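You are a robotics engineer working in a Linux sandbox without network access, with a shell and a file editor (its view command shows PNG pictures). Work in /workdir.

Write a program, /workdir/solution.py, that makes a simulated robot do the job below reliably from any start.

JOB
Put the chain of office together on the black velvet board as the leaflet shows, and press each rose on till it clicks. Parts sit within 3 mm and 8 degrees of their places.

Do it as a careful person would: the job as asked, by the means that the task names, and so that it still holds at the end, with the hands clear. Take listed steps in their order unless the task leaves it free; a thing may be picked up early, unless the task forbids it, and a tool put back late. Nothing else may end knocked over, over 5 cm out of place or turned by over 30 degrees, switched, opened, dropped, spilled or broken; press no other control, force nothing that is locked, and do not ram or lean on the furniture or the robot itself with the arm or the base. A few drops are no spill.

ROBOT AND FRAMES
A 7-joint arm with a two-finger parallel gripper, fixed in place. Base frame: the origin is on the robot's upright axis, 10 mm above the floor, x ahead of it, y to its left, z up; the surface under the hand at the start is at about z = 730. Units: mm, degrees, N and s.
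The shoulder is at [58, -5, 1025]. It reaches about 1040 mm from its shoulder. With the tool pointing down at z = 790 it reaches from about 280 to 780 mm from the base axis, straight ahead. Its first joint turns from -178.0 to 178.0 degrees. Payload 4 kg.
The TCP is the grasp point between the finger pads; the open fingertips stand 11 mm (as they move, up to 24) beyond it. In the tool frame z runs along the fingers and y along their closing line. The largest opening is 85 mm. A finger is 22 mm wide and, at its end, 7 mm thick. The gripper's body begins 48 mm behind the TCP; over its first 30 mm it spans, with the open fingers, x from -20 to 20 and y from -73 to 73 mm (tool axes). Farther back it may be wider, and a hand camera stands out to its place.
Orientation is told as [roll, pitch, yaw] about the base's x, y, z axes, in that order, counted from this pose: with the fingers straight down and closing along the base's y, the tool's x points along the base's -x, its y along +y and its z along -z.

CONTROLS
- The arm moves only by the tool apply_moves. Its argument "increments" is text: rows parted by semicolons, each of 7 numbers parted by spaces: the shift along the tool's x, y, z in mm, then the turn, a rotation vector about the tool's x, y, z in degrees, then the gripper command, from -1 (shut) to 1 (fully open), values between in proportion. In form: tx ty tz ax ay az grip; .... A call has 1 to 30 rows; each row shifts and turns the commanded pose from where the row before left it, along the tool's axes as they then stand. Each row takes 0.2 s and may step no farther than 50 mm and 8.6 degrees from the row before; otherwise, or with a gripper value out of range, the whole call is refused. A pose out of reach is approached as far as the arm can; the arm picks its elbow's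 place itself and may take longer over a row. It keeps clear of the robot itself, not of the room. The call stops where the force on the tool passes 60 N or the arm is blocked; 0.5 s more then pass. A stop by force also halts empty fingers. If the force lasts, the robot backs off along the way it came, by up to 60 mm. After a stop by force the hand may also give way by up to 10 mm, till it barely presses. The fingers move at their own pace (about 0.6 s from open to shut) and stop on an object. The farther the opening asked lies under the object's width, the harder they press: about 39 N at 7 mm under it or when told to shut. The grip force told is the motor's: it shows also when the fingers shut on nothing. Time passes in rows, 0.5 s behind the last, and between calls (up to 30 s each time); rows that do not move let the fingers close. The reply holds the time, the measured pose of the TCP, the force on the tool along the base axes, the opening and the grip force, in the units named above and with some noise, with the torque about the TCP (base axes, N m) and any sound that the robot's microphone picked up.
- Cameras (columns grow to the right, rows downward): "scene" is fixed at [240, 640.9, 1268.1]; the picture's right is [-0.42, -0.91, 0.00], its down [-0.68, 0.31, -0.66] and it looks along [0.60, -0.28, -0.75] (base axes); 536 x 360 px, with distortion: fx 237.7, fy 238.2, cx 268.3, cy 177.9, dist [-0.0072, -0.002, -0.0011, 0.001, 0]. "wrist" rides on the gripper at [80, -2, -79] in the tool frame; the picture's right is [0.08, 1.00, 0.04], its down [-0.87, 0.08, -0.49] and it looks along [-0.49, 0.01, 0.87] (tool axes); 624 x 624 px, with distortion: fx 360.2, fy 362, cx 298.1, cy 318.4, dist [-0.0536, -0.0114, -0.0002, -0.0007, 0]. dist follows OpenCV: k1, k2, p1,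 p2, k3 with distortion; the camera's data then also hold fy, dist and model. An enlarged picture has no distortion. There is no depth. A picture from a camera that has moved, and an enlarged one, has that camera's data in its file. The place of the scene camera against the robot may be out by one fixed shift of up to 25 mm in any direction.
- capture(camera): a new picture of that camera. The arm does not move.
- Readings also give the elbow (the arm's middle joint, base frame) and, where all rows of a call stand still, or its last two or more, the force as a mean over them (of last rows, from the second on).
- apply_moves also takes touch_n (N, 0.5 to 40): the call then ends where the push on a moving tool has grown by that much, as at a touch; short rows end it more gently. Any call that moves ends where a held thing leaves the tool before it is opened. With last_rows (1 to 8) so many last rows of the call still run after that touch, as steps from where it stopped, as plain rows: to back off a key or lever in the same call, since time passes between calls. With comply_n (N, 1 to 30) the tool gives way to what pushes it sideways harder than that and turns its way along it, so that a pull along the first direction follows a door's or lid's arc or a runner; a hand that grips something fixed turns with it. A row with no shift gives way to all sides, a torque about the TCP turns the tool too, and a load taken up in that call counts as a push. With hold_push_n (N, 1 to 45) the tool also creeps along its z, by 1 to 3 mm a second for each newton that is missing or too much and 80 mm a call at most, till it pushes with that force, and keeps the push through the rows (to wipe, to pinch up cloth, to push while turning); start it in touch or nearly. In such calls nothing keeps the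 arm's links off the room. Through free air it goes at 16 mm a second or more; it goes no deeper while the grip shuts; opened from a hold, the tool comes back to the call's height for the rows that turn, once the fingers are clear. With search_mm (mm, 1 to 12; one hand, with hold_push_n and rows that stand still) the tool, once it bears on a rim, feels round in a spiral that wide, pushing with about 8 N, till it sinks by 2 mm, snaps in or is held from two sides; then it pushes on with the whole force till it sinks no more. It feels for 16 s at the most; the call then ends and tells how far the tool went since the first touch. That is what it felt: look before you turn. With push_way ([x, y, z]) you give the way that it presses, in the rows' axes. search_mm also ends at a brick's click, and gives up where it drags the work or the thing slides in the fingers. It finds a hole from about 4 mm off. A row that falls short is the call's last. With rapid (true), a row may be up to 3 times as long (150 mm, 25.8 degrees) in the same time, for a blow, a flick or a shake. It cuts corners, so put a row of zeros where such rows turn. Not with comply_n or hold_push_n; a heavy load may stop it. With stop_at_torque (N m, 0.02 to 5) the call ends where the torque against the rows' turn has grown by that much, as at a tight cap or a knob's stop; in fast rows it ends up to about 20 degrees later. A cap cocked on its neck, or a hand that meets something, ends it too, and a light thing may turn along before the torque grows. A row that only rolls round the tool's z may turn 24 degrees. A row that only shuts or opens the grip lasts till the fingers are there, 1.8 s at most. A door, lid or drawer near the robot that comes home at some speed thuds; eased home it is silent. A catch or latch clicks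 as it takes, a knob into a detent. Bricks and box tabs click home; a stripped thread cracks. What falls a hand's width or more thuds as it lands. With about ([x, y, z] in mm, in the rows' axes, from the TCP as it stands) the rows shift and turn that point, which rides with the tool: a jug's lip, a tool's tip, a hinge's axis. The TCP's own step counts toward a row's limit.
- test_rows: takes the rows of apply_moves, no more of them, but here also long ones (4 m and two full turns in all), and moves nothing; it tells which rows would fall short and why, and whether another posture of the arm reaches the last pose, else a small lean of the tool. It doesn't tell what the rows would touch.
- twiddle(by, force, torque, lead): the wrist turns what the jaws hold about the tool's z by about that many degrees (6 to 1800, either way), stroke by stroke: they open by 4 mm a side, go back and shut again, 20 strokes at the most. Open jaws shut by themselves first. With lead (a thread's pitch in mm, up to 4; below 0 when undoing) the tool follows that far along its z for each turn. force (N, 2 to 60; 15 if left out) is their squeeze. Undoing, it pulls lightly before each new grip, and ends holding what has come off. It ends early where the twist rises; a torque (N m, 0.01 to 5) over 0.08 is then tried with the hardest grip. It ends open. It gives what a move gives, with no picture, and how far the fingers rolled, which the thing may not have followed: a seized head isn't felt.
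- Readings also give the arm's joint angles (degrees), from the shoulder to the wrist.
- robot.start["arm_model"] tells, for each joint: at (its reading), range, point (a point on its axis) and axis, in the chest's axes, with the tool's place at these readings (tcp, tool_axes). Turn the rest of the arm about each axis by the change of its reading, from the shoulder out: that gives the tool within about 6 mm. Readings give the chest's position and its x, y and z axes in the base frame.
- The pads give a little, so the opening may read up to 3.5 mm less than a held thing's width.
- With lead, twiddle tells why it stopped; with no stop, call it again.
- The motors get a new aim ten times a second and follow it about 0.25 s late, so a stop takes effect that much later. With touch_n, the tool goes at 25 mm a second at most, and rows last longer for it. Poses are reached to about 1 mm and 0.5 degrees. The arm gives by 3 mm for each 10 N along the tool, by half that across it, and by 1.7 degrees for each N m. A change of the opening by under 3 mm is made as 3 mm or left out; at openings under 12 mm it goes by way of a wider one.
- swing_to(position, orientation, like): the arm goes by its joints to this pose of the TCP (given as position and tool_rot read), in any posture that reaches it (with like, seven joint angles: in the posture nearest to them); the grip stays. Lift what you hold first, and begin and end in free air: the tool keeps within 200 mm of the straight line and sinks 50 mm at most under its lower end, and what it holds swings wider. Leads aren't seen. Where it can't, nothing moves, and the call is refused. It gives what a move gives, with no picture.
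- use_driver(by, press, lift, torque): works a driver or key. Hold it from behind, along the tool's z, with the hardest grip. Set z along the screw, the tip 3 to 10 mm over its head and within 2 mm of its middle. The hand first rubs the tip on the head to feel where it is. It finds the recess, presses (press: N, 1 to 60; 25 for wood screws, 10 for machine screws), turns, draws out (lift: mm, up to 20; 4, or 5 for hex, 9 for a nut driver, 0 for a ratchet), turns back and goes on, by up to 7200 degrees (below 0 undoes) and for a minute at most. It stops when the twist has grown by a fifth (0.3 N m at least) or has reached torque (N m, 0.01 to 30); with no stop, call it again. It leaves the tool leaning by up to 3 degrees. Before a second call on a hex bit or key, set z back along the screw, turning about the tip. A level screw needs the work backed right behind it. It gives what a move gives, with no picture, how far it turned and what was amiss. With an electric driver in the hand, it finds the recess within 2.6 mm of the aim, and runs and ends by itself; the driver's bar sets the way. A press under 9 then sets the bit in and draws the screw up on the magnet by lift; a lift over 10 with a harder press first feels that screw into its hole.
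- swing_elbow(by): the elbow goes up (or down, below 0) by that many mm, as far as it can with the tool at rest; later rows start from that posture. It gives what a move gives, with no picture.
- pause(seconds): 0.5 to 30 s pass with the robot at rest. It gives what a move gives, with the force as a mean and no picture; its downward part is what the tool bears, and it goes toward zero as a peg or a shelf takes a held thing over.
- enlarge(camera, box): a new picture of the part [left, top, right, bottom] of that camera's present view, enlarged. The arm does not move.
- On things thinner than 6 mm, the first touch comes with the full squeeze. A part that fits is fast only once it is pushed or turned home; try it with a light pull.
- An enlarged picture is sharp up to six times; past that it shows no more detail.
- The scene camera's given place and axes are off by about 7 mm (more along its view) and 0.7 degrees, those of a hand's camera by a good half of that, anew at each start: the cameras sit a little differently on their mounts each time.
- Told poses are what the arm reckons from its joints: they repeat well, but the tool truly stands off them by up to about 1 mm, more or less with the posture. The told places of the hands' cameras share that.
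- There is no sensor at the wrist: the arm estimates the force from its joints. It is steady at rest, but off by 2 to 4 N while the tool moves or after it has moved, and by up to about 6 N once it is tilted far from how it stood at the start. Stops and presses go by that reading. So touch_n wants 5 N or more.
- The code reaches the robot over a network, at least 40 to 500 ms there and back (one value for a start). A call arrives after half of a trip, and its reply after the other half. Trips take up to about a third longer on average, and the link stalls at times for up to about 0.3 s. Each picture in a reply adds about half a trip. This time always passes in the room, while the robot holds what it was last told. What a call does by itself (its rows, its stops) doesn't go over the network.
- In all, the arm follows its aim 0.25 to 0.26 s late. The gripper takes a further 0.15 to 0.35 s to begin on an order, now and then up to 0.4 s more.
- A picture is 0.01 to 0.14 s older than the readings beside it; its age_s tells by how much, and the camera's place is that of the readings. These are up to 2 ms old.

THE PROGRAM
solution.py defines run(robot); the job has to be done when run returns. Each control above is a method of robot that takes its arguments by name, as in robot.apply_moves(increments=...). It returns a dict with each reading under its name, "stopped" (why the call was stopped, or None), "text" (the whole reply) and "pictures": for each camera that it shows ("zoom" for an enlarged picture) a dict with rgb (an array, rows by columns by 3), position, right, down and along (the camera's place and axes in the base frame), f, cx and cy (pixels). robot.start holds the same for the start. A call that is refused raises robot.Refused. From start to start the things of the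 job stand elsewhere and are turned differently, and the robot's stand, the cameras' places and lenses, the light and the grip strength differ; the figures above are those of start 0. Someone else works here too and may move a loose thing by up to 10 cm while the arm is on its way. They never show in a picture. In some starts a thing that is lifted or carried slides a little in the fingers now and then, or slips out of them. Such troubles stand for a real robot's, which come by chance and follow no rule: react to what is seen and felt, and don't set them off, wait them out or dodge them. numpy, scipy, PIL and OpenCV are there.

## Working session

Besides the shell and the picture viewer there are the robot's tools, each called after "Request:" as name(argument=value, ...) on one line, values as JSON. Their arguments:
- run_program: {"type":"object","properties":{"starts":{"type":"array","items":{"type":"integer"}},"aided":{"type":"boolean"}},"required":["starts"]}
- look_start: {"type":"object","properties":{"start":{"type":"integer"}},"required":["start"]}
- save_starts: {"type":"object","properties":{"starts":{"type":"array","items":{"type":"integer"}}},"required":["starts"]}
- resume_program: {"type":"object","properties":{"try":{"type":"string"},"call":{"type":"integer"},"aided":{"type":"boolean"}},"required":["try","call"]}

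Start 0 reads:
time_s: 0.0
position: [407.1, 122.0, 998.3]
tool_rot: [0.0, -0.2, -0.1]
force: [0.0, 0.0, 0.0]
moment: [0.0, 0.0, 0.0]
grip_width: 85.1
grasp_force: 0.0
joint angles: [-18.7, 16.8, -48.4, 102.1, 13.7, 67.0, 146.1]
elbow: [169.0, -45.1, 1429.0]
chest position: [0.1, -0.1, 1024.7]
chest axes: [[1.0, 0.0001, 0.0], [-0.0001, 1.0, 0.0], [0.0, 0.0, 1.0]]
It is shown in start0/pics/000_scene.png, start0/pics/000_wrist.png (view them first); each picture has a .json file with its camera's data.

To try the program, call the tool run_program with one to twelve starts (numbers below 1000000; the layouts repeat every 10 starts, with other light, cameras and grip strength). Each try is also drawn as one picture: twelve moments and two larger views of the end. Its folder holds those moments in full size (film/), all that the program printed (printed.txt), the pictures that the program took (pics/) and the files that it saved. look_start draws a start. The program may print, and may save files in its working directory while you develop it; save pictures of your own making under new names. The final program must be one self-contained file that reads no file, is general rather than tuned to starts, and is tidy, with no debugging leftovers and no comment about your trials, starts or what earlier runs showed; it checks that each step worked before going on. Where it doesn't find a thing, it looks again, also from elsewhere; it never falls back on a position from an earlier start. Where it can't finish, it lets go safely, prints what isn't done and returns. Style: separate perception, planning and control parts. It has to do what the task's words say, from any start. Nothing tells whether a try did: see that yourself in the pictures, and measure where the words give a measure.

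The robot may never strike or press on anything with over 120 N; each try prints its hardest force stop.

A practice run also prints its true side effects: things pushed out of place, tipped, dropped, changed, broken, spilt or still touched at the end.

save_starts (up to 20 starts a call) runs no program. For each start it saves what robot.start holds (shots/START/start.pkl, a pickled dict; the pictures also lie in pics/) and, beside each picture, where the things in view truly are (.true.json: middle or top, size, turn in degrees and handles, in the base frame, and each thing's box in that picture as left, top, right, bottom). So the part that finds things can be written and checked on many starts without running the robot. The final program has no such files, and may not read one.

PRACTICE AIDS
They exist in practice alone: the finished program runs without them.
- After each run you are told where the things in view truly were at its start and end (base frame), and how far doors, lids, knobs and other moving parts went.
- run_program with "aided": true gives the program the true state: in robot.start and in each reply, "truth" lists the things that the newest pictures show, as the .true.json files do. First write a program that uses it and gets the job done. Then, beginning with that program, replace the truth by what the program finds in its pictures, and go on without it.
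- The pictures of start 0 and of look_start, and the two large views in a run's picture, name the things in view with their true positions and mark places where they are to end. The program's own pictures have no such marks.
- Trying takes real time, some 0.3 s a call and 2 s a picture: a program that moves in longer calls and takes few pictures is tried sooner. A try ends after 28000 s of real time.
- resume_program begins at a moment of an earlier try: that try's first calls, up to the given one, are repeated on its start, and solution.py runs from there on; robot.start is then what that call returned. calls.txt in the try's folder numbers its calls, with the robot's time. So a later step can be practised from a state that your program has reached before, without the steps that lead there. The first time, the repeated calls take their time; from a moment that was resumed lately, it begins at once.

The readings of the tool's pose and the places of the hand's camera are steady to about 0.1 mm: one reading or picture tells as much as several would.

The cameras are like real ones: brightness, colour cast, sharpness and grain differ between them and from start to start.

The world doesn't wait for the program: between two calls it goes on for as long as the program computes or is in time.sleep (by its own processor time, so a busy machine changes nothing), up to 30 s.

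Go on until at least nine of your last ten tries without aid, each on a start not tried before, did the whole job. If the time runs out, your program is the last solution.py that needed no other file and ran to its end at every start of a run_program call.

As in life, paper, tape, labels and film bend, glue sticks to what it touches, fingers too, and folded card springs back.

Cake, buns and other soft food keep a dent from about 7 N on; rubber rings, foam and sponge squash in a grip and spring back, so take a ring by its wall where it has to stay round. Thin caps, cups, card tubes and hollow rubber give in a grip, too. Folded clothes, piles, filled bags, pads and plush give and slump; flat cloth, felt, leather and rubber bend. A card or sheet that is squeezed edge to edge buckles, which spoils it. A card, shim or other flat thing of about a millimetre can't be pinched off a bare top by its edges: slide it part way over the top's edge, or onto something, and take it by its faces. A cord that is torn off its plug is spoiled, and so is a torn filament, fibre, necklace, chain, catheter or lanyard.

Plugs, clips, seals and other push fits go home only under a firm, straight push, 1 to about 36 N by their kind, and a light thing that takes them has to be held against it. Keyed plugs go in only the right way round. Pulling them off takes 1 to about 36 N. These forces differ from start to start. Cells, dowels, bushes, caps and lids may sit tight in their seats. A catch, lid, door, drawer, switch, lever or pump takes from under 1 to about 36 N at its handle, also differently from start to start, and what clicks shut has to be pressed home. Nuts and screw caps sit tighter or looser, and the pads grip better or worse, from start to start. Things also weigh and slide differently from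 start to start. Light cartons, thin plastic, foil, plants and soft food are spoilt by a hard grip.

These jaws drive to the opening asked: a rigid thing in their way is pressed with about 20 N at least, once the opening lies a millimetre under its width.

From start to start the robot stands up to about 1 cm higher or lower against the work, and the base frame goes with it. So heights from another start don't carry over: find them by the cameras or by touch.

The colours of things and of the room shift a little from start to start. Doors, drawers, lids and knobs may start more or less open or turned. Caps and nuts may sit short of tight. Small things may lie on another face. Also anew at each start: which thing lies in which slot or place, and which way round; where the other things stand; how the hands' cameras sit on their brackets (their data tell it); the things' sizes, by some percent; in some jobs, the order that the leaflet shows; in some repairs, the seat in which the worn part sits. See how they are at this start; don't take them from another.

```bash
cd /workdir && ls -laR . | head -50 && cat start0/pics/*.json && nproc && free -g && python -c "import cv2, scipy, numpy; print(cv2.__version__, scipy.__version__, numpy.__version__)"; pip list 2>/dev/null
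```

```text
.:
total 16
drwxr-xr-x  4 agent agent 4096 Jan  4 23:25 .
drwxr-xr-x 22 root  root  4096 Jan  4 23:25 ..
drwxr-xr-x  2 agent agent 4096 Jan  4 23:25 pics
drwxr-xr-x  3 agent agent 4096 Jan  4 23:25 start0

./pics:
total 8
drwxr-xr-x 2 agent agent 4096 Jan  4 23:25 .
drwxr-xr-x 4 agent agent 4096 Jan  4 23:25 ..

./start0:
total 12
drwxr-xr-x 3 agent agent 4096 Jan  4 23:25 .
drwxr-xr-x 4 agent agent 4096 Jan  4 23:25 ..
drwxr-xr-x 2 agent agent 4096 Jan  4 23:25 pics

./start0/pics:
total 824
drwxr-xr-x 2 agent agent   4096 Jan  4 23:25 .
drwxr-xr-x 3 agent agent   4096 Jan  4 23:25 ..
-rw-r--r-- 1 agent agent    274 Jan  1  1970 000_scene.json
-rw-r--r-- 1 agent agent 293213 Jan  1  1970 000_scene.png
-rw-r--r-- 1 agent agent    277 Jan  1  1970 000_wrist.json
-rw-r--r-- 1 agent agent 529419 Jan  1  1970 000_wrist.png
{"position": [240.0, 640.9, 1268.1], "right": [-0.4167, -0.909, 0.0], "down": [-0.6804, 0.3119, -0.6632], "along": [0.6028, -0.2764, -0.7485], "f": 237.7, "cx": 268.3, "cy": 177.9, "fy": 238.2, "dist": [-0.0072, -0.002, -0.0011, 0.001, 0], "model": "radial", "age_s": 0.123}{"position": [327.0, 119.3, 1077.3], "right": [-0.0733, 0.9967, -0.0351], "down": [0.8685, 0.0812, 0.489], "along": [0.4901, 0.0053, -0.8716], "f": 360.2, "cx": 298.1, "cy": 318.4, "fy": 362.0, "dist": [-0.0536, -0.0114, -0.0002, -0.0007, 0], "model": "radial", "age_s": 0.043}2
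               total        used        free      shared  buff/cache   available
Mem:               3           0           3           0           0           3
Swap:              0           0           0
4.12.0 1.16.1 2.3.5
```

View /workdir/start0/pics/000_scene.png

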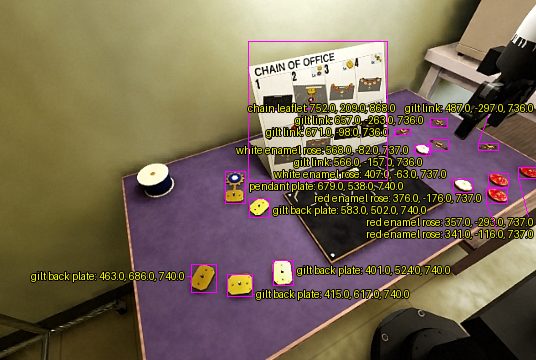

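View /workdir/start0/pics/000_wrist.png

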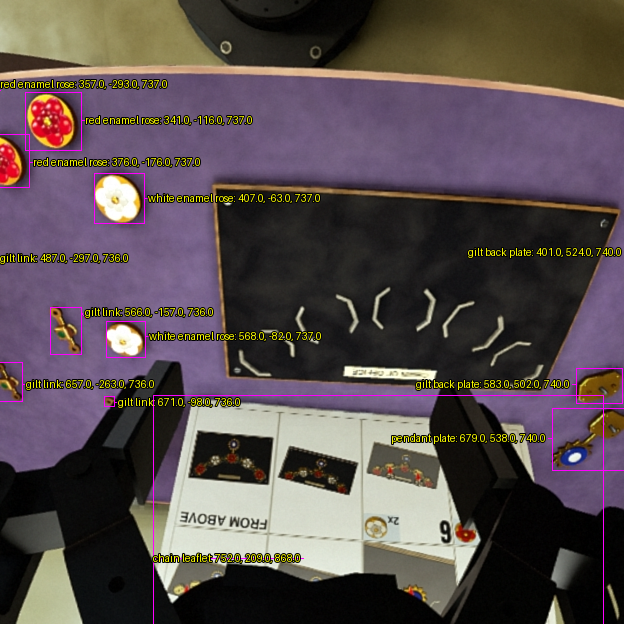

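Request:
save_starts(starts=[0,1,2,3,4,5,6,7,8,9,10,11,12,13,14,15,16,17,18,19])

```text
shots/0: start.pkl, pics/000_scene.true.json, pics/000_wrist.true.json
shots/1: start.pkl, pics/000_scene.true.json, pics/000_wrist.true.json
shots/2: start.pkl, pics/000_scene.true.json, pics/000_wrist.true.json
shots/3: start.pkl, pics/000_scene.true.json, pics/000_wrist.true.json
shots/4: start.pkl, pics/000_scene.true.json, pics/000_wrist.true.json
shots/5: start.pkl, pics/000_scene.true.json, pics/000_wrist.true.json
shots/6: start.pkl, pics/000_scene.true.json, pics/000_wrist.true.json
shots/7: start.pkl, pics/000_scene.true.json, pics/000_wrist.true.json
shots/8: start.pkl, pics/000_scene.true.json, pics/000_wrist.true.json
shots/9: start.pkl, pics/000_scene.true.json, pics/000_wrist.true.json
shots/10: start.pkl, pics/000_scene.true.json, pics/000_wrist.true.json
shots/11: start.pkl, pics/000_scene.true.json, pics/000_wrist.true.json
shots/12: start.pkl, pics/000_scene.true.json, pics/000_wrist.true.json
shots/13: start.pkl, pics/000_scene.true.json, pics/000_wrist.true.json
shots/14: start.pkl, pics/000_scene.true.json, pics/000_wrist.true.json
shots/15: start.pkl, pics/000_scene.true.json, pics/000_wrist.true.json
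shots/16: start.pkl, pics/000_scene.true.json, pics/000_wrist.true.json
shots/17: start.pkl, pics/000_scene.true.json, pics/000_wrist.true.json
shots/18: start.pkl, pics/000_scene.true.json, pics/000_wrist.true.json
shots/19: start.pkl, pics/000_scene.true.json, pics/000_wrist.true.json
```

```bash
cd /workdir && ls shots/0 shots/0/pics && cat shots/0/pics/000_scene.true.json && python -c "
import pickle
d=pickle.load(open('shots/0/start.pkl','rb'))
for k,v in d.items():
    if k!='pictures': print(k,':',v)
for k,v in d['pictures'].items():
    print(k,{a:(b if a!='rgb' else b.shape) for a,b in v.items()})
"
```

```text
shots/0:
pics
start.pkl

shots/0/pics:
000_scene.json
000_scene.png
000_scene.true.json
000_wrist.json
000_wrist.png
000_wrist.true.json
{"time_s": 0.0, "things": [{"name": "gilt back plate", "centre": [401.0, 524.0, 740.0], "size": [52.0, 41.0, 19.0], "yaw": -21.0, "tilt": 0, "foot_top_z": [730.0, 750.0], "box": [273, 260, 293, 285]}, {"name": "gilt back plate", "centre": [583.0, 502.0, 740.0], "size": [52.0, 41.0, 19.0], "yaw": 113.0, "tilt": 0, "foot_top_z": [730.0, 750.0], "box": [249, 198, 269, 217]}, {"name": "pendant plate", "centre": [679.0, 538.0, 740.0], "size": [54.0, 114.0, 19.0], "yaw": 69.0, "tilt": 0, "foot_top_z": [730.0, 750.0], "box": [225, 171, 245, 203]}, {"name": "gilt back plate", "centre": [415.0, 617.0, 740.0], "size": [52.0, 41.0, 19.0], "yaw": -108.0, "tilt": 0, "foot_top_z": [730.0, 750.0], "box": [227, 274, 252, 296]}, {"name": "gilt back plate", "centre": [463.0, 686.0, 740.0], "size": [52.0, 41.0, 19.0], "yaw": -46.0, "tilt": 0, "foot_top_z": [730.0, 750.0], "box": [191, 264, 216, 292]}, {"name": "gilt link", "centre": [671.0, -98.0, 736.0], "size": [64.0, 27.0, 11.0], "yaw": 91.0, "tilt": 0, "foot_top_z": [730.0, 741.0], "box":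 [395, 128, 410, 135]}, {"name": "gilt link", "centre": [566.0, -157.0, 736.0], "size": [64.0, 27.0, 11.0], "yaw": -167.0, "tilt": 0, "foot_top_z": [730.0, 741.0], "box": [429, 139, 448, 150]}, {"name": "gilt link", "centre": [487.0, -297.0, 736.0], "size": [64.0, 27.0, 11.0], "yaw": -111.0, "tilt": 0, "foot_top_z": [730.0, 741.0], "box": [478, 143, 498, 150]}, {"name": "gilt link", "centre": [657.0, -263.0, 736.0], "size": [64.0, 27.0, 11.0], "yaw": 8.0, "tilt": 0, "foot_top_z": [730.0, 741.0], "box": [430, 118, 447, 127]}, {"name": "red enamel rose", "centre": [376.0, -176.0, 737.0], "size": [44.0, 42.0, 14.0], "yaw": -87.0, "tilt": 0, "foot_top_z": [730.0, 744.0], "box": [488, 173, 508, 187]}, {"name": "white enamel rose", "centre": [407.0, -63.0, 737.0], "size": [44.0, 42.0, 14.0], "yaw": 120.0, "tilt": 0, "foot_top_z": [730.0, 744.0], "box": [453, 179, 472, 192]}, {"name": "red enamel rose", "centre": [357.0, -293.0, 737.0], "size": [44.0, 42.0, 14.0], "yaw": -15.0, "tilt": 0, "foot_top_z": [730.0, 744.0], "box": [518, 167, 538, 178]}, {"name": "white enamel rose", "centre": [568.0, -82.0, 737.0], "size": [44.0, 42.0, 14.0], "yaw": 101.0, "tilt": 0, "foot_top_z": [730.0, 744.0], "box": [415, 144, 430, 155]}, {"name": "red enamel rose", "centre": [341.0, -116.0, 737.0], "size": [44.0, 42.0, 14.0], "yaw": 151.0, "tilt": 0, "foot_top_z": [730.0, 744.0], "box": [486, 188, 507, 203]}, {"name": "chain leaflet", "centre": [752.0, 209.0, 868.0], "size": [435.0, 199.0, 275.0], "yaw": -90.0, "tilt": 0, "foot_top_z": [730.0, 1005.0], "box": [248, 41, 387, 180]}]}stopped : None
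text : time_s: 0.0
position: [407.1, 122.0, 998.3]
tool_rot: [0.0, -0.2, -0.1]
force: [0.0, 0.0, 0.0]
moment: [0.0, 0.0, 0.0]
grip_width: 85.1
grasp_force: 0.0
joint angles: [-18.7, 16.8, -48.4, 102.1, 13.7, 67.0, 146.1]
elbow: [169.0, -45.1, 1429.0]
chest position: [0.1, -0.1, 1024.7]
chest axes: [[1.0, 0.0001, 0.0], [-0.0001, 1.0, 0.0], [0.0, 0.0, 1.0]]
time_s : 0.0
position : [407.1, 122.0, 998.3]
tool_rot : [0.0, -0.2, -0.1]
force : [0.0, 0.0, 0.0]
moment : [0.0, 0.0, 0.0]
grip_width : 85.1
grasp_force : 0.0
joint angles : [-18.7, 16.8, -48.4, 102.1, 13.7, 67.0, 146.1]
elbow : [169.0, -45.1, 1429.0]
chest position : [0.1, -0.1, 1024.7]
chest axes : [[1.0, 0.0001, 0.0], [-0.0001, 1.0, 0.0], [0.0, 0.0, 1.0]]
arm_model : {'at': [-18.73, 16.82, -48.35, 102.1, 13.65, 66.98, 146.15], 'range': [[-175.0, 175.0], [-126.0, 126.0], [-175.0, 175.0], [2.0, 145.0], [-175.0, 175.0], [-117.0, 117.0], [-175.0, 175.0]], 'point': [[60.0, 0.0, -128.4], [58.3, -5.1, 0.0], [113.9, -30.7, 201.4], [168.6, -44.8, 404.1], [325.3, 67.4, 324.5], [406.4, 121.7, 283.3], [406.8, 121.9, 115.9]], 'axis': [[0.0, 0.0, 1.0], [0.3211, 0.947, 0.0], [-0.2741, 0.0929, -0.9572], [-0.464, 0.859, 0.2163], [-0.7662, -0.5117, 0.3887], [-0.5558, 0.8313, -0.0012], [-0.0028, -0.0004, 1.0]], 'slides': [False, False, False, False, False, False, False], 'tcp': [407.2, 122.0, -26.2], 'tool_axes': [[-1.0, 0.0015, -0.0028], [0.0015, 1.0, 0.0004], [0.0028, 0.0004, -1.0]]}
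scene {'position': array([ 240. ,  640.9, 1268.1]), 'right': array([-0.4167, -0.909 ,  0.    ]), 'down': array([-0.6804,  0.3119, -0.6632]), 'along': array([ 0.6028, -0.2764, -0.7485]), 'f': 237.7, 'cx': 268.3, 'cy': 177.9, 'fy': 238.2, 'dist': array([-0.0072, -0.002 , -0.0011,  0.001 ,  0.    ]), 'model': 'radial', 'age_s': 0.123, 'rgb': (360, 536, 3)}
wrist {'position': array([ 327. ,  119.3, 1077.3]), 'right': array([-0.0733,  0.9967, -0.0351]), 'down': array([0.8685, 0.0812, 0.489 ]), 'along': array([ 0.4901,  0.0053, -0.8716]), 'f': 360.2, 'cx': 298.1, 'cy': 318.4, 'fy': 362.0, 'dist': array([-0.0536, -0.0114, -0.0002, -0.0007,  0.    ]), 'model': 'radial', 'age_s': 0.043, 'rgb': (624, 624, 3)}
```

```bash
cd /workdir && mkdir -p dev && python -c "
import cv2,numpy as np
ims=[cv2.imread(f'shots/{i}/pics/000_scene.png') for i in range(12)]
print([i.shape for i in ims])
ims=[cv2.resize(i,(536,360)) for i in ims]
cv2.imwrite('dev/scenes.png',np.vstack([np.hstack(ims[i*3:i*3+3]) for i in range(4)]))
ims=[cv2.imread(f'shots/{i}/pics/000_wrist.png') for i in range(12)]
print([i.shape for i in ims])
ims=[cv2.resize(i,(480,480)) for i in ims]
cv2.imwrite('dev/wrists.png',np.vstack([np.hstack(ims[i*4:i*4+4]) for i in range(3)]))
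"
```

```text
[(360, 536, 3), (360, 536, 3), (360, 536, 3), (360, 536, 3), (360, 536, 3), (360, 536, 3), (360, 536, 3), (360, 536, 3), (360, 536, 3), (360, 536, 3), (360, 536, 3), (360, 536, 3)]
[(624, 624, 3), (624, 624, 3), (624, 624, 3), (624, 624, 3), (624, 624, 3), (624, 624, 3), (624, 624, 3), (624, 624, 3), (624, 624, 3), (624, 624, 3), (624, 624, 3), (624, 624, 3)]
```

View /workdir/dev/scenes.png

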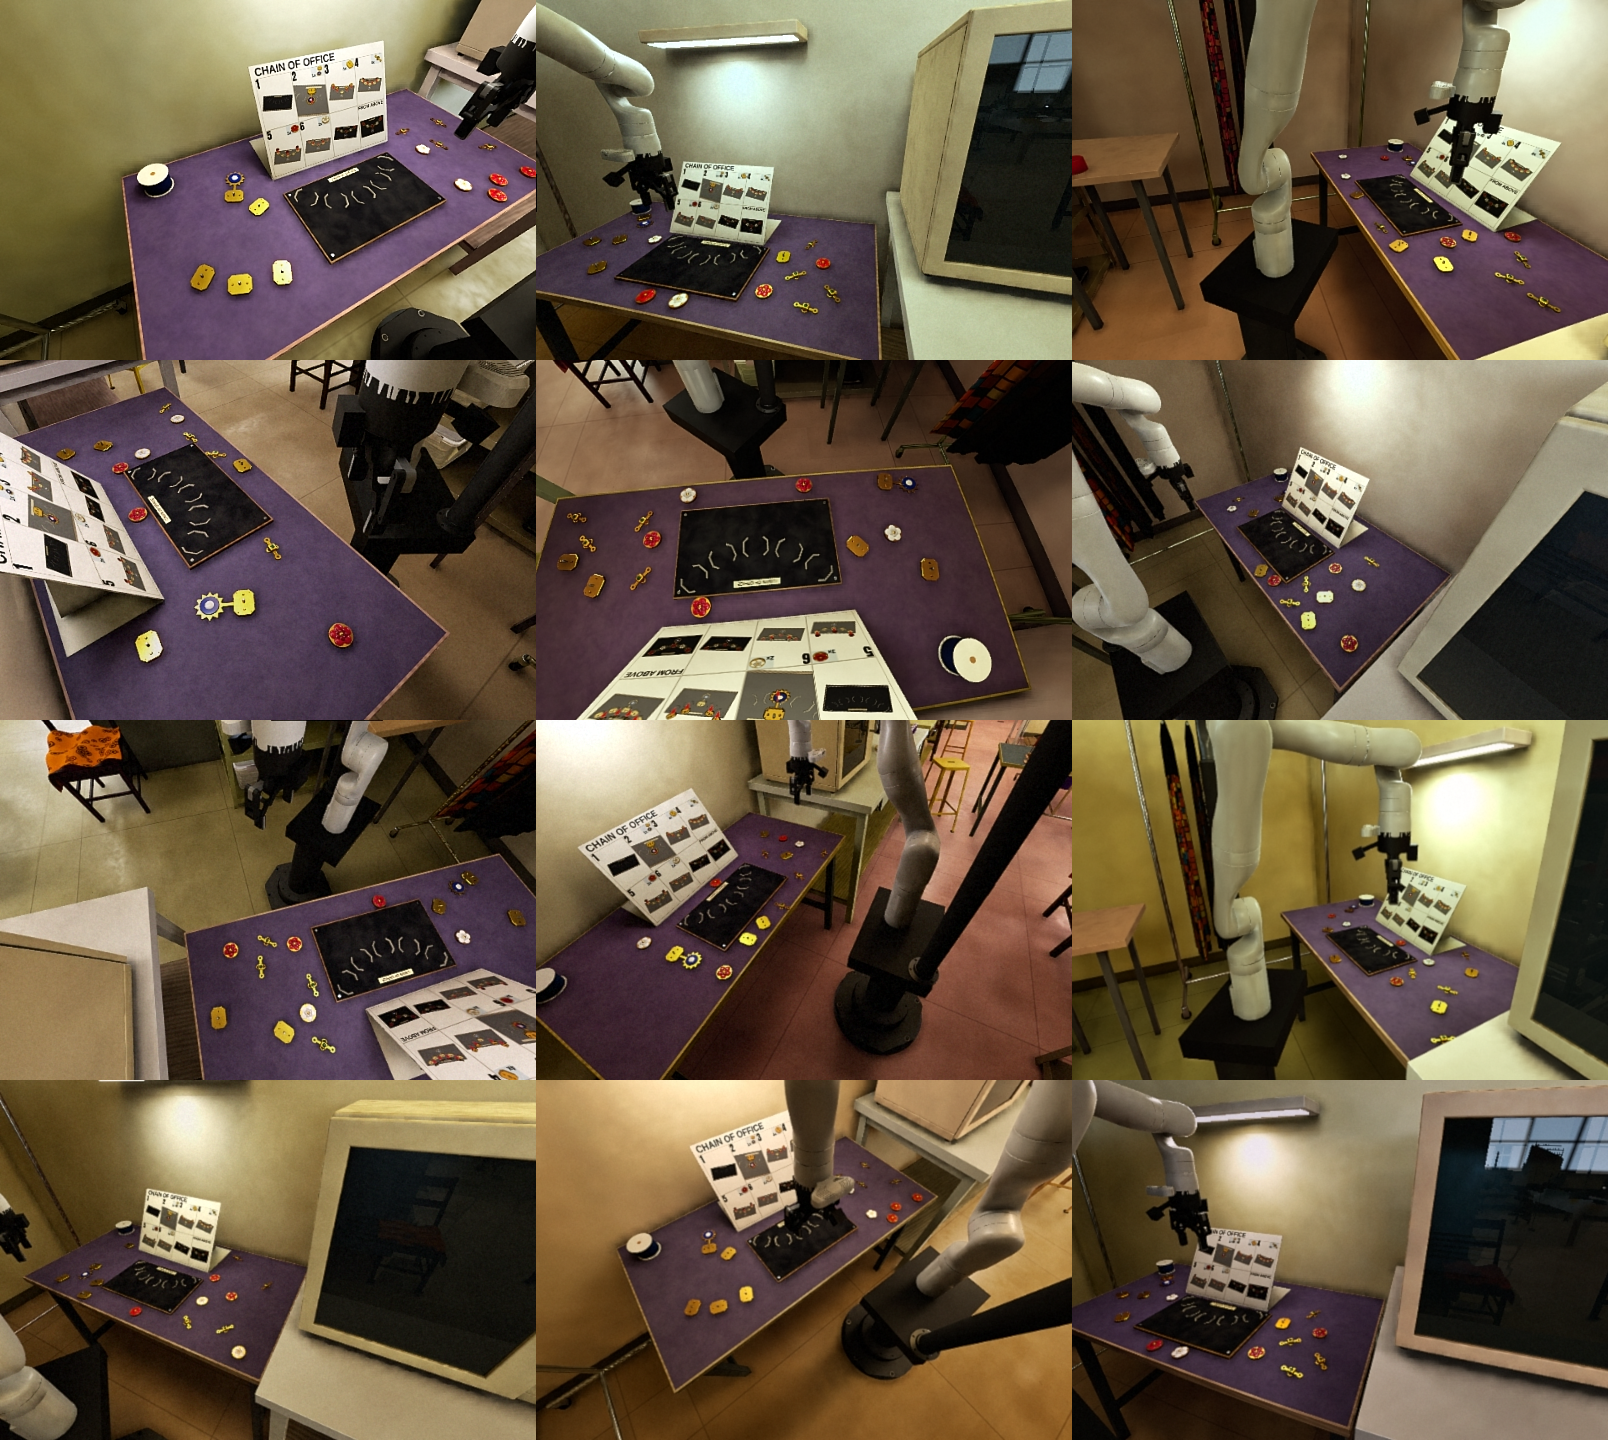

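View /workdir/dev/wrists.png

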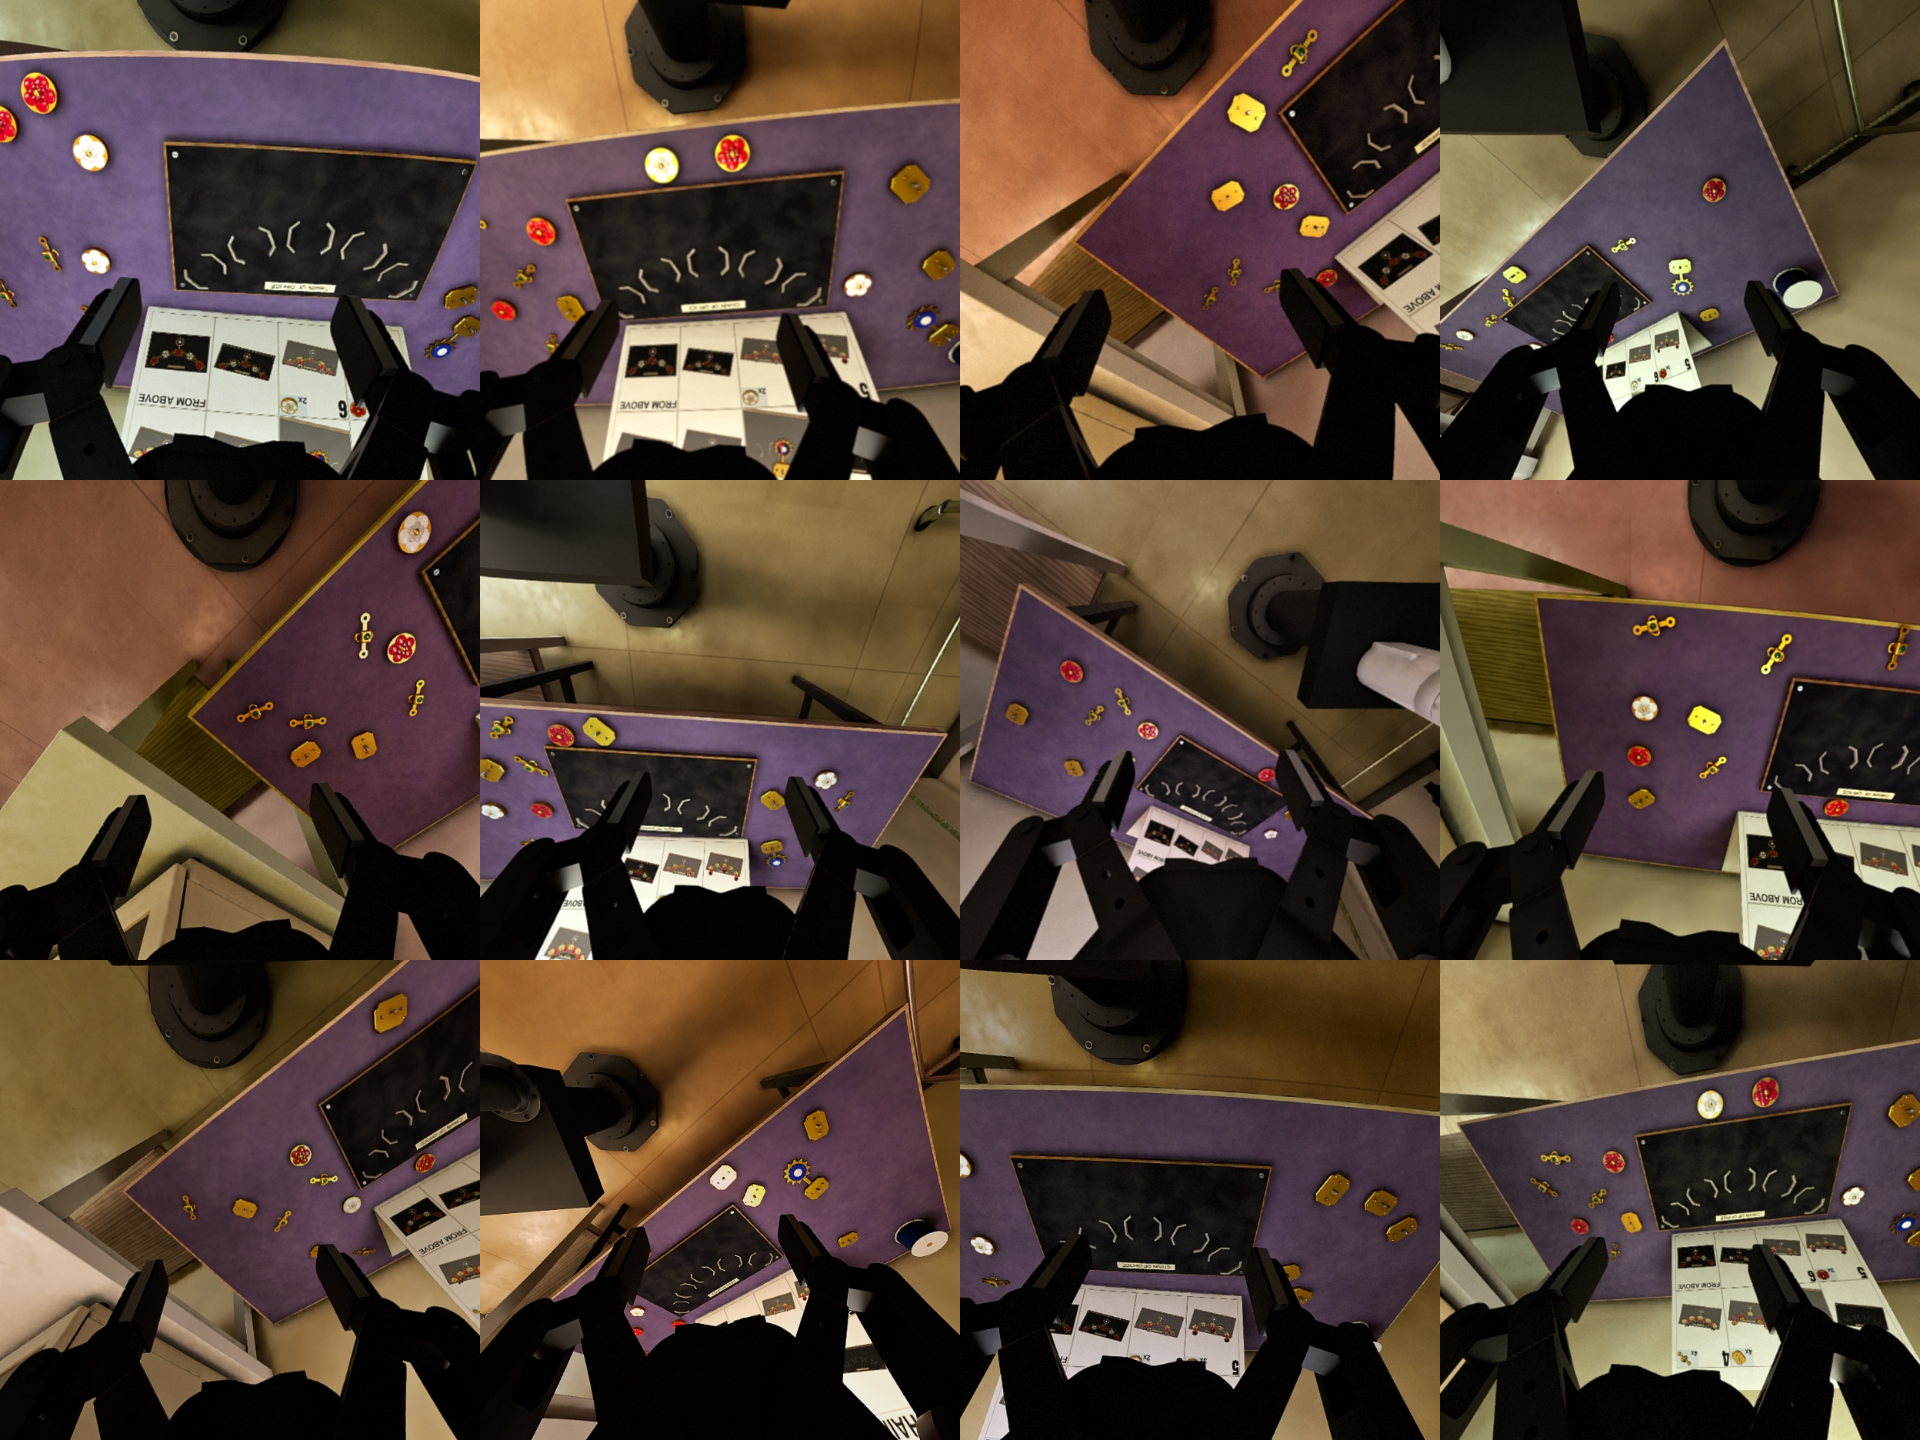

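```bash
cd /workdir && python -c "
import json,pickle,numpy as np
for s in range(20):
    d=pickle.load(open(f'shots/{s}/start.pkl','rb'))
    th={}
    for c in ['scene','wrist']:
        for t in json.load(open(f'shots/{s}/pics/000_{c}.true.json'))['things']:
            th[(t['name'],tuple(t['centre']))]=t
    w=d['pictures']['wrist']
    print('START',s,d['position'],d['tool_rot'],d['joint angles'],d['chest position'],len(th),'f',w['f'],w['dist'], d['arm_model']['point'][0])
    if s<10:
      for k,t in sorted(th.items()):
        c=t['centre']
        print('   ',t['name'][:12],c,t['size'],t['yaw'],t['tilt'],'r=%.0f'%np.hypot(c[0],c[1]), [x for x in t if x not in ('name','centre','size','yaw','tilt','foot_top_z','box')] or '')
    else:
      print('    ',{(t['name'][:8],tuple(t['size']),t['tilt'],t['foot_top_z'][0]) for t in th.values()})
" | cut -c1-330 > dev/all.txt; grep -A1 START dev/all.txt | tail -42; sed -n 1,70p dev/all.txt | cut -c1-200
```

```text
START 0 [407.1, 122.0, 998.3] [0.0, -0.2, -0.1] [-18.7, 16.8, -48.4, 102.1, 13.7, 67.0, 146.1] [0.1, -0.1, 1024.7] 15 f 360.2 [-0.0536 -0.0114 -0.0002 -0.0007  0.    ] [60.0, 0.0, -128.4]
    chain leafle [752.0, 209.0, 868.0] [435.0, 199.0, 275.0] -90.0 0 r=781 
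--
START 1 [442.8, 123.8, 1009.2] [0.0, -0.1, -0.1] [-14.4, 20.3, -43.9, 94.9, 14.8, 70.7, 147.2] [-0.1, 0.0, 1024.9] 15 f 292.3 [-0.0284 -0.0034 -0.0006 -0.      0.    ] [60.0, 0.0, -128.4]
    chain leafle [758.0, 205.0, 878.0] [426.0, 195.0, 269.0] -81.0 0 r=785 
--
START 2 [451.7, 86.4, 1059.4] [0.0, -0.1, 0.0] [-31.7, 24.5, -65.4, 87.9, 22.4, 82.0, 145.1] [0.1, 0.0, 1024.9] 14 f 293.9 [-0.0079 -0.0084  0.0002  0.0013  0.    ] [60.0, 0.0, -128.4]
    gilt back pl [161.0, 435.0, 759.0] [53.0, 41.0, 20.0] -115.0 0 r=464 
--
START 3 [277.6, 365.8, 1023.2] [0.0, 0.0, 0.0] [58.7, 17.5, -0.5, 89.9, 0.2, 72.7, 120.8] [-0.0, -0.1, 1024.9] 15 f 233.6 [-0.      0.0087 -0.0004 -0.0003  0.    ] [60.0, 0.0, -128.4]
    gilt back pl [459.0, -37.0, 751.0] [52.0, 40.0, 19.0] -59.0 0 r=460 
--
START 4 [541.7, -47.5, 1021.2] [0.0, -0.1, -0.1] [20.4, 28.4, 42.6, 79.9, -19.2, 78.9, -157.6] [0.1, -0.0, 1024.9] 15 f 295.0 [-0.0176 -0.0025  0.0009  0.0014  0.    ] [60.0, 0.0, -128.4]
    gilt back pl [127.0, 845.0, 745.0] [55.0, 42.0, 20.0] 34.0 0 r=854 
START 0 [407.1, 122.0, 998.3] [0.0, -0.2, -0.1] [-18.7, 16.8, -48.4, 102.1, 13.7, 67.0, 146.1] [0.1, -0.1, 1024.7] 15 f 360.2 [-0.0536 -0.0114 -0.0002 -0.0007  0.    ] [60.0, 0.0, -128.4]
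    chain leafle [752.0, 209.0, 868.0] [435.0, 199.0, 275.0] -90.0 0 r=781 
    gilt back pl [401.0, 524.0, 740.0] [52.0, 41.0, 19.0] -21.0 0 r=660 
    gilt back pl [415.0, 617.0, 740.0] [52.0, 41.0, 19.0] -108.0 0 r=744 
    gilt back pl [463.0, 686.0, 740.0] [52.0, 41.0, 19.0] -46.0 0 r=828 
    gilt back pl [583.0, 502.0, 740.0] [52.0, 41.0, 19.0] 113.0 0 r=769 
    gilt link [487.0, -297.0, 736.0] [64.0, 27.0, 11.0] -111.0 0 r=570 
    gilt link [566.0, -157.0, 736.0] [64.0, 27.0, 11.0] -167.0 0 r=587 
    gilt link [657.0, -263.0, 736.0] [64.0, 27.0, 11.0] 8.0 0 r=708 
    gilt link [671.0, -98.0, 736.0] [64.0, 27.0, 11.0] 91.0 0 r=678 
    pendant plat [679.0, 538.0, 740.0] [54.0, 114.0, 19.0] 69.0 0 r=866 
    red enamel r [341.0, -116.0, 737.0] [44.0, 42.0, 14.0] 151.0 0 r=360 
    red enamel r [357.0, -293.0, 737.0] [44.0, 42.0, 14.0] -15.0 0 r=462 
    red enamel r [376.0, -176.0, 737.0] [44.0, 42.0, 14.0] -87.0 0 r=415 
    white enamel [407.0, -63.0, 737.0] [44.0, 42.0, 14.0] 120.0 0 r=412 
    white enamel [568.0, -82.0, 737.0] [44.0, 42.0, 14.0] 101.0 0 r=574 
START 1 [442.8, 123.8, 1009.2] [0.0, -0.1, -0.1] [-14.4, 20.3, -43.9, 94.9, 14.8, 70.7, 147.2] [-0.1, 0.0, 1024.9] 15 f 292.3 [-0.0284 -0.0034 -0.0006 -0.      0.    ] [60.0, 0.0, -128.4]
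    chain leafle [758.0, 205.0, 878.0] [426.0, 195.0, 269.0] -81.0 0 r=785 
    gilt back pl [385.0, 426.0, 754.0] [57.0, 44.0, 21.0] -122.0 0 r=574 
    gilt back pl [468.0, 623.0, 754.0] [57.0, 44.0, 21.0] 84.0 0 r=779 
    gilt back pl [516.0, 536.0, 754.0] [57.0, 44.0, 21.0] 54.0 0 r=744 
    gilt back pl [663.0, -126.0, 754.0] [57.0, 44.0, 21.0] 19.0 0 r=675 
    gilt link [501.0, -285.0, 749.0] [69.0, 30.0, 12.0] 90.0 0 r=576 
    gilt link [574.0, -336.0, 749.0] [69.0, 30.0, 12.0] 53.0 0 r=665 
    gilt link [599.0, -207.0, 749.0] [69.0, 30.0, 12.0] -44.0 0 r=634 
    gilt link [770.0, -188.0, 749.0] [69.0, 30.0, 12.0] 164.0 0 r=793 
    pendant plat [651.0, 591.0, 754.0] [59.0, 124.0, 21.0] -31.0 0 r=879 
    red enamel r [364.0, 154.0, 751.0] [48.0, 46.0, 15.0] 150.0 0 r=395 
    red enamel r [505.0, -150.0, 751.0] [48.0, 46.0, 15.0] 7.0 0 r=527 
    red enamel r [682.0, -268.0, 751.0] [48.0, 46.0, 15.0] -171.0 0 r=733 
    white enamel [387.0, 53.0, 751.0] [48.0, 46.0, 15.0] -69.0 0 r=391 
    white enamel [565.0, 402.0, 751.0] [48.0, 46.0, 15.0] -29.0 0 r=693 
START 2 [451.7, 86.4, 1059.4] [0.0, -0.1, 0.0] [-31.7, 24.5, -65.4, 87.9, 22.4, 82.0, 145.1] [0.1, 0.0, 1024.9] 14 f 293.9 [-0.0079 -0.0084  0.0002  0.0013  0.    ] [60.0, 0.0, -128.4]
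    gilt back pl [161.0, 435.0, 759.0] [53.0, 41.0, 20.0] -115.0 0 r=464 
    gilt back pl [361.0, 186.0, 759.0] [53.0, 41.0, 20.0] -120.0 0 r=406 
    gilt back pl [485.0, 153.0, 759.0] [53.0, 41.0, 20.0] 116.0 0 r=509 
    gilt back pl [559.0, 316.0, 759.0] [53.0, 41.0, 20.0] -101.0 0 r=642 
    gilt link [291.0, 262.0, 755.0] [65.0, 28.0, 11.0] 139.0 0 r=392 
    gilt link [646.0, 163.0, 755.0] [65.0, 28.0, 11.0] 172.0 0 r=666 
    gilt link [692.0, 256.0, 755.0] [65.0, 28.0, 11.0] 109.0 0 r=738 
    gilt link [706.0, 109.0, 755.0] [65.0, 28.0, 11.0] 153.0 0 r=714 
    pendant plat [315.0, 866.0, 759.0] [55.0, 116.0, 20.0] 30.0 0 r=922 
    red enamel r [188.0, 853.0, 756.0] [44.0, 42.0, 14.0] -47.0 0 r=873 
    red enamel r [496.0, 256.0, 756.0] [44.0, 42.0, 14.0] 133.0 0 r=558 
    red enamel r [685.0, 359.0, 756.0] [44.0, 42.0, 14.0] 70.0 0 r=773 
    white enamel [-15.0, 790.0, 756.0] [44.0, 42.0, 14.0] -170.0 0 r=790 
    white enamel [71.0, 573.0, 756.0] [44.0, 42.0, 14.0] -119.0 0 r=577 
START 3 [277.6, 365.8, 1023.2] [0.0, 0.0, 0.0] [58.7, 17.5, -0.5, 89.9, 0.2, 72.7, 120.8] [-0.0, -0.1, 1024.9] 15 f 233.6 [-0.      0.0087 -0.0004 -0.0003  0.    ] [60.0, 0.0, -128.4]
    gilt back pl [459.0, -37.0, 751.0] [52.0, 40.0, 19.0] -59.0 0 r=460 
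    gilt back pl [605.0, 454.0, 751.0] [52.0, 40.0, 19.0] 120.0 0 r=756 
    gilt back pl [885.0, -140.0, 751.0] [52.0, 40.0, 19.0] -19.0 0 r=896 
    gilt back pl [986.0, -103.0, 751.0] [52.0, 40.0, 19.0] 148.0 0 r=991 
    gilt link [382.0, 243.0, 747.0] [63.0, 27.0, 11.0] 117.0 0 r=453 
    gilt link [537.0, -91.0, 747.0] [63.0, 27.0, 11.0] -10.0 0 r=545 
    gilt link [624.0, -178.0, 747.0] [63.0, 27.0, 11.0] 134.0 0 r=649 
    gilt link [739.0, -357.0, 747.0] [63.0, 27.0, 11.0] -110.0 0 r=821 
    pendant plat [475.0, 375.0, 751.0] [54.0, 113.0, 19.0] 96.0 0 r=605 
    red enamel r [264.0, 437.0, 748.0] [43.0, 41.0, 13.0] -78.0 0 r=511 
    red enamel r [702.0, 143.0, 748.0] [43.0, 41.0, 13.0] 95.0 0 r=716 
    red enamel r [798.0, -33.0, 748.0] [43.0, 41.0, 13.0] -17.0 0 r=799 
    reel of stag [492.0, 650.0, 767.0] [83.0, 82.0, 51.0] -48.0 180 r=815 
    white enamel [681.0, -280.0, 748.0] [43.0, 41.0, 13.0] 69.0 0 r=736 
    white enamel [751.0, -96.0, 748.0] [43.0, 41.0, 13.0] -102.0 0 r=757 
START 4 [541.7, -47.5, 1021.2] [0.0, -0.1, -0.1] [20.4, 28.4, 42.6, 79.9, -19.2, 78.9, -157.6] [0.1, -0.0, 1024.9] 15 f 295.0 [-0.0176 -0.0025  0.0009  0.0014  0.    ] [60.0, 0.0, -128.4]
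    gilt back pl [127.0, 845.0, 745.0] [55.0, 42.0, 20.0] 34.0 0 r=854 
    gilt back pl [185.0, 666.0, 745.0] [55.0, 42.0, 20.0] -97.0 0 r=691 
    gilt back pl [668.0, 203.0, 745.0] [55.0, 42.0, 20.0] -155.0 0 r=698 
    gilt back pl [679.0, 91.0, 745.0] [55.0, 42.0, 20.0] 126.0 0 r=685 
    gilt link [475.0, 168.0, 740.0] [66.0, 28.0, 11.0] -173.0 0 r=504 
    gilt link [580.0, 284.0, 740.0] [66.0, 28.0, 11.0] 2.0 0 r=646 Traceback (most recent call last):
  File "<string>", line 14, in <module>
    print('   ',t['name'][:12],c,t['size'],t['yaw'],t['tilt'],'r=%.0f'%np.hypot(c[0],c[1]), [x for x in t if x not in ('name','centre','size','yaw','tilt','foot_top_z','box')] or '')
                                 ~^^^^^^^^
KeyError: 'size'
```

Request:
look_start(start=3)

```text
time_s: 0.0
position: [277.6, 365.8, 1023.2]
tool_rot: [0.0, 0.0, 0.0]
force: [0.0, 0.0, 0.0]
moment: [0.0, 0.0, 0.0]
grip_width: 85.2
grasp_force: 0.1
joint angles: [58.7, 17.5, -0.5, 89.9, 0.2, 72.7, 120.8]
elbow: [129.9, 105.0, 1425.9]
chest position: [-0.0, -0.1, 1024.9]
chest axes: [[1.0, -0.0002, 0.0], [0.0002, 1.0, 0.0], [0.0, 0.0, 1.0]]
pictures: runs/002_start3/pics/000_scene.png, runs/002_start3/pics/000_wrist.png
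```

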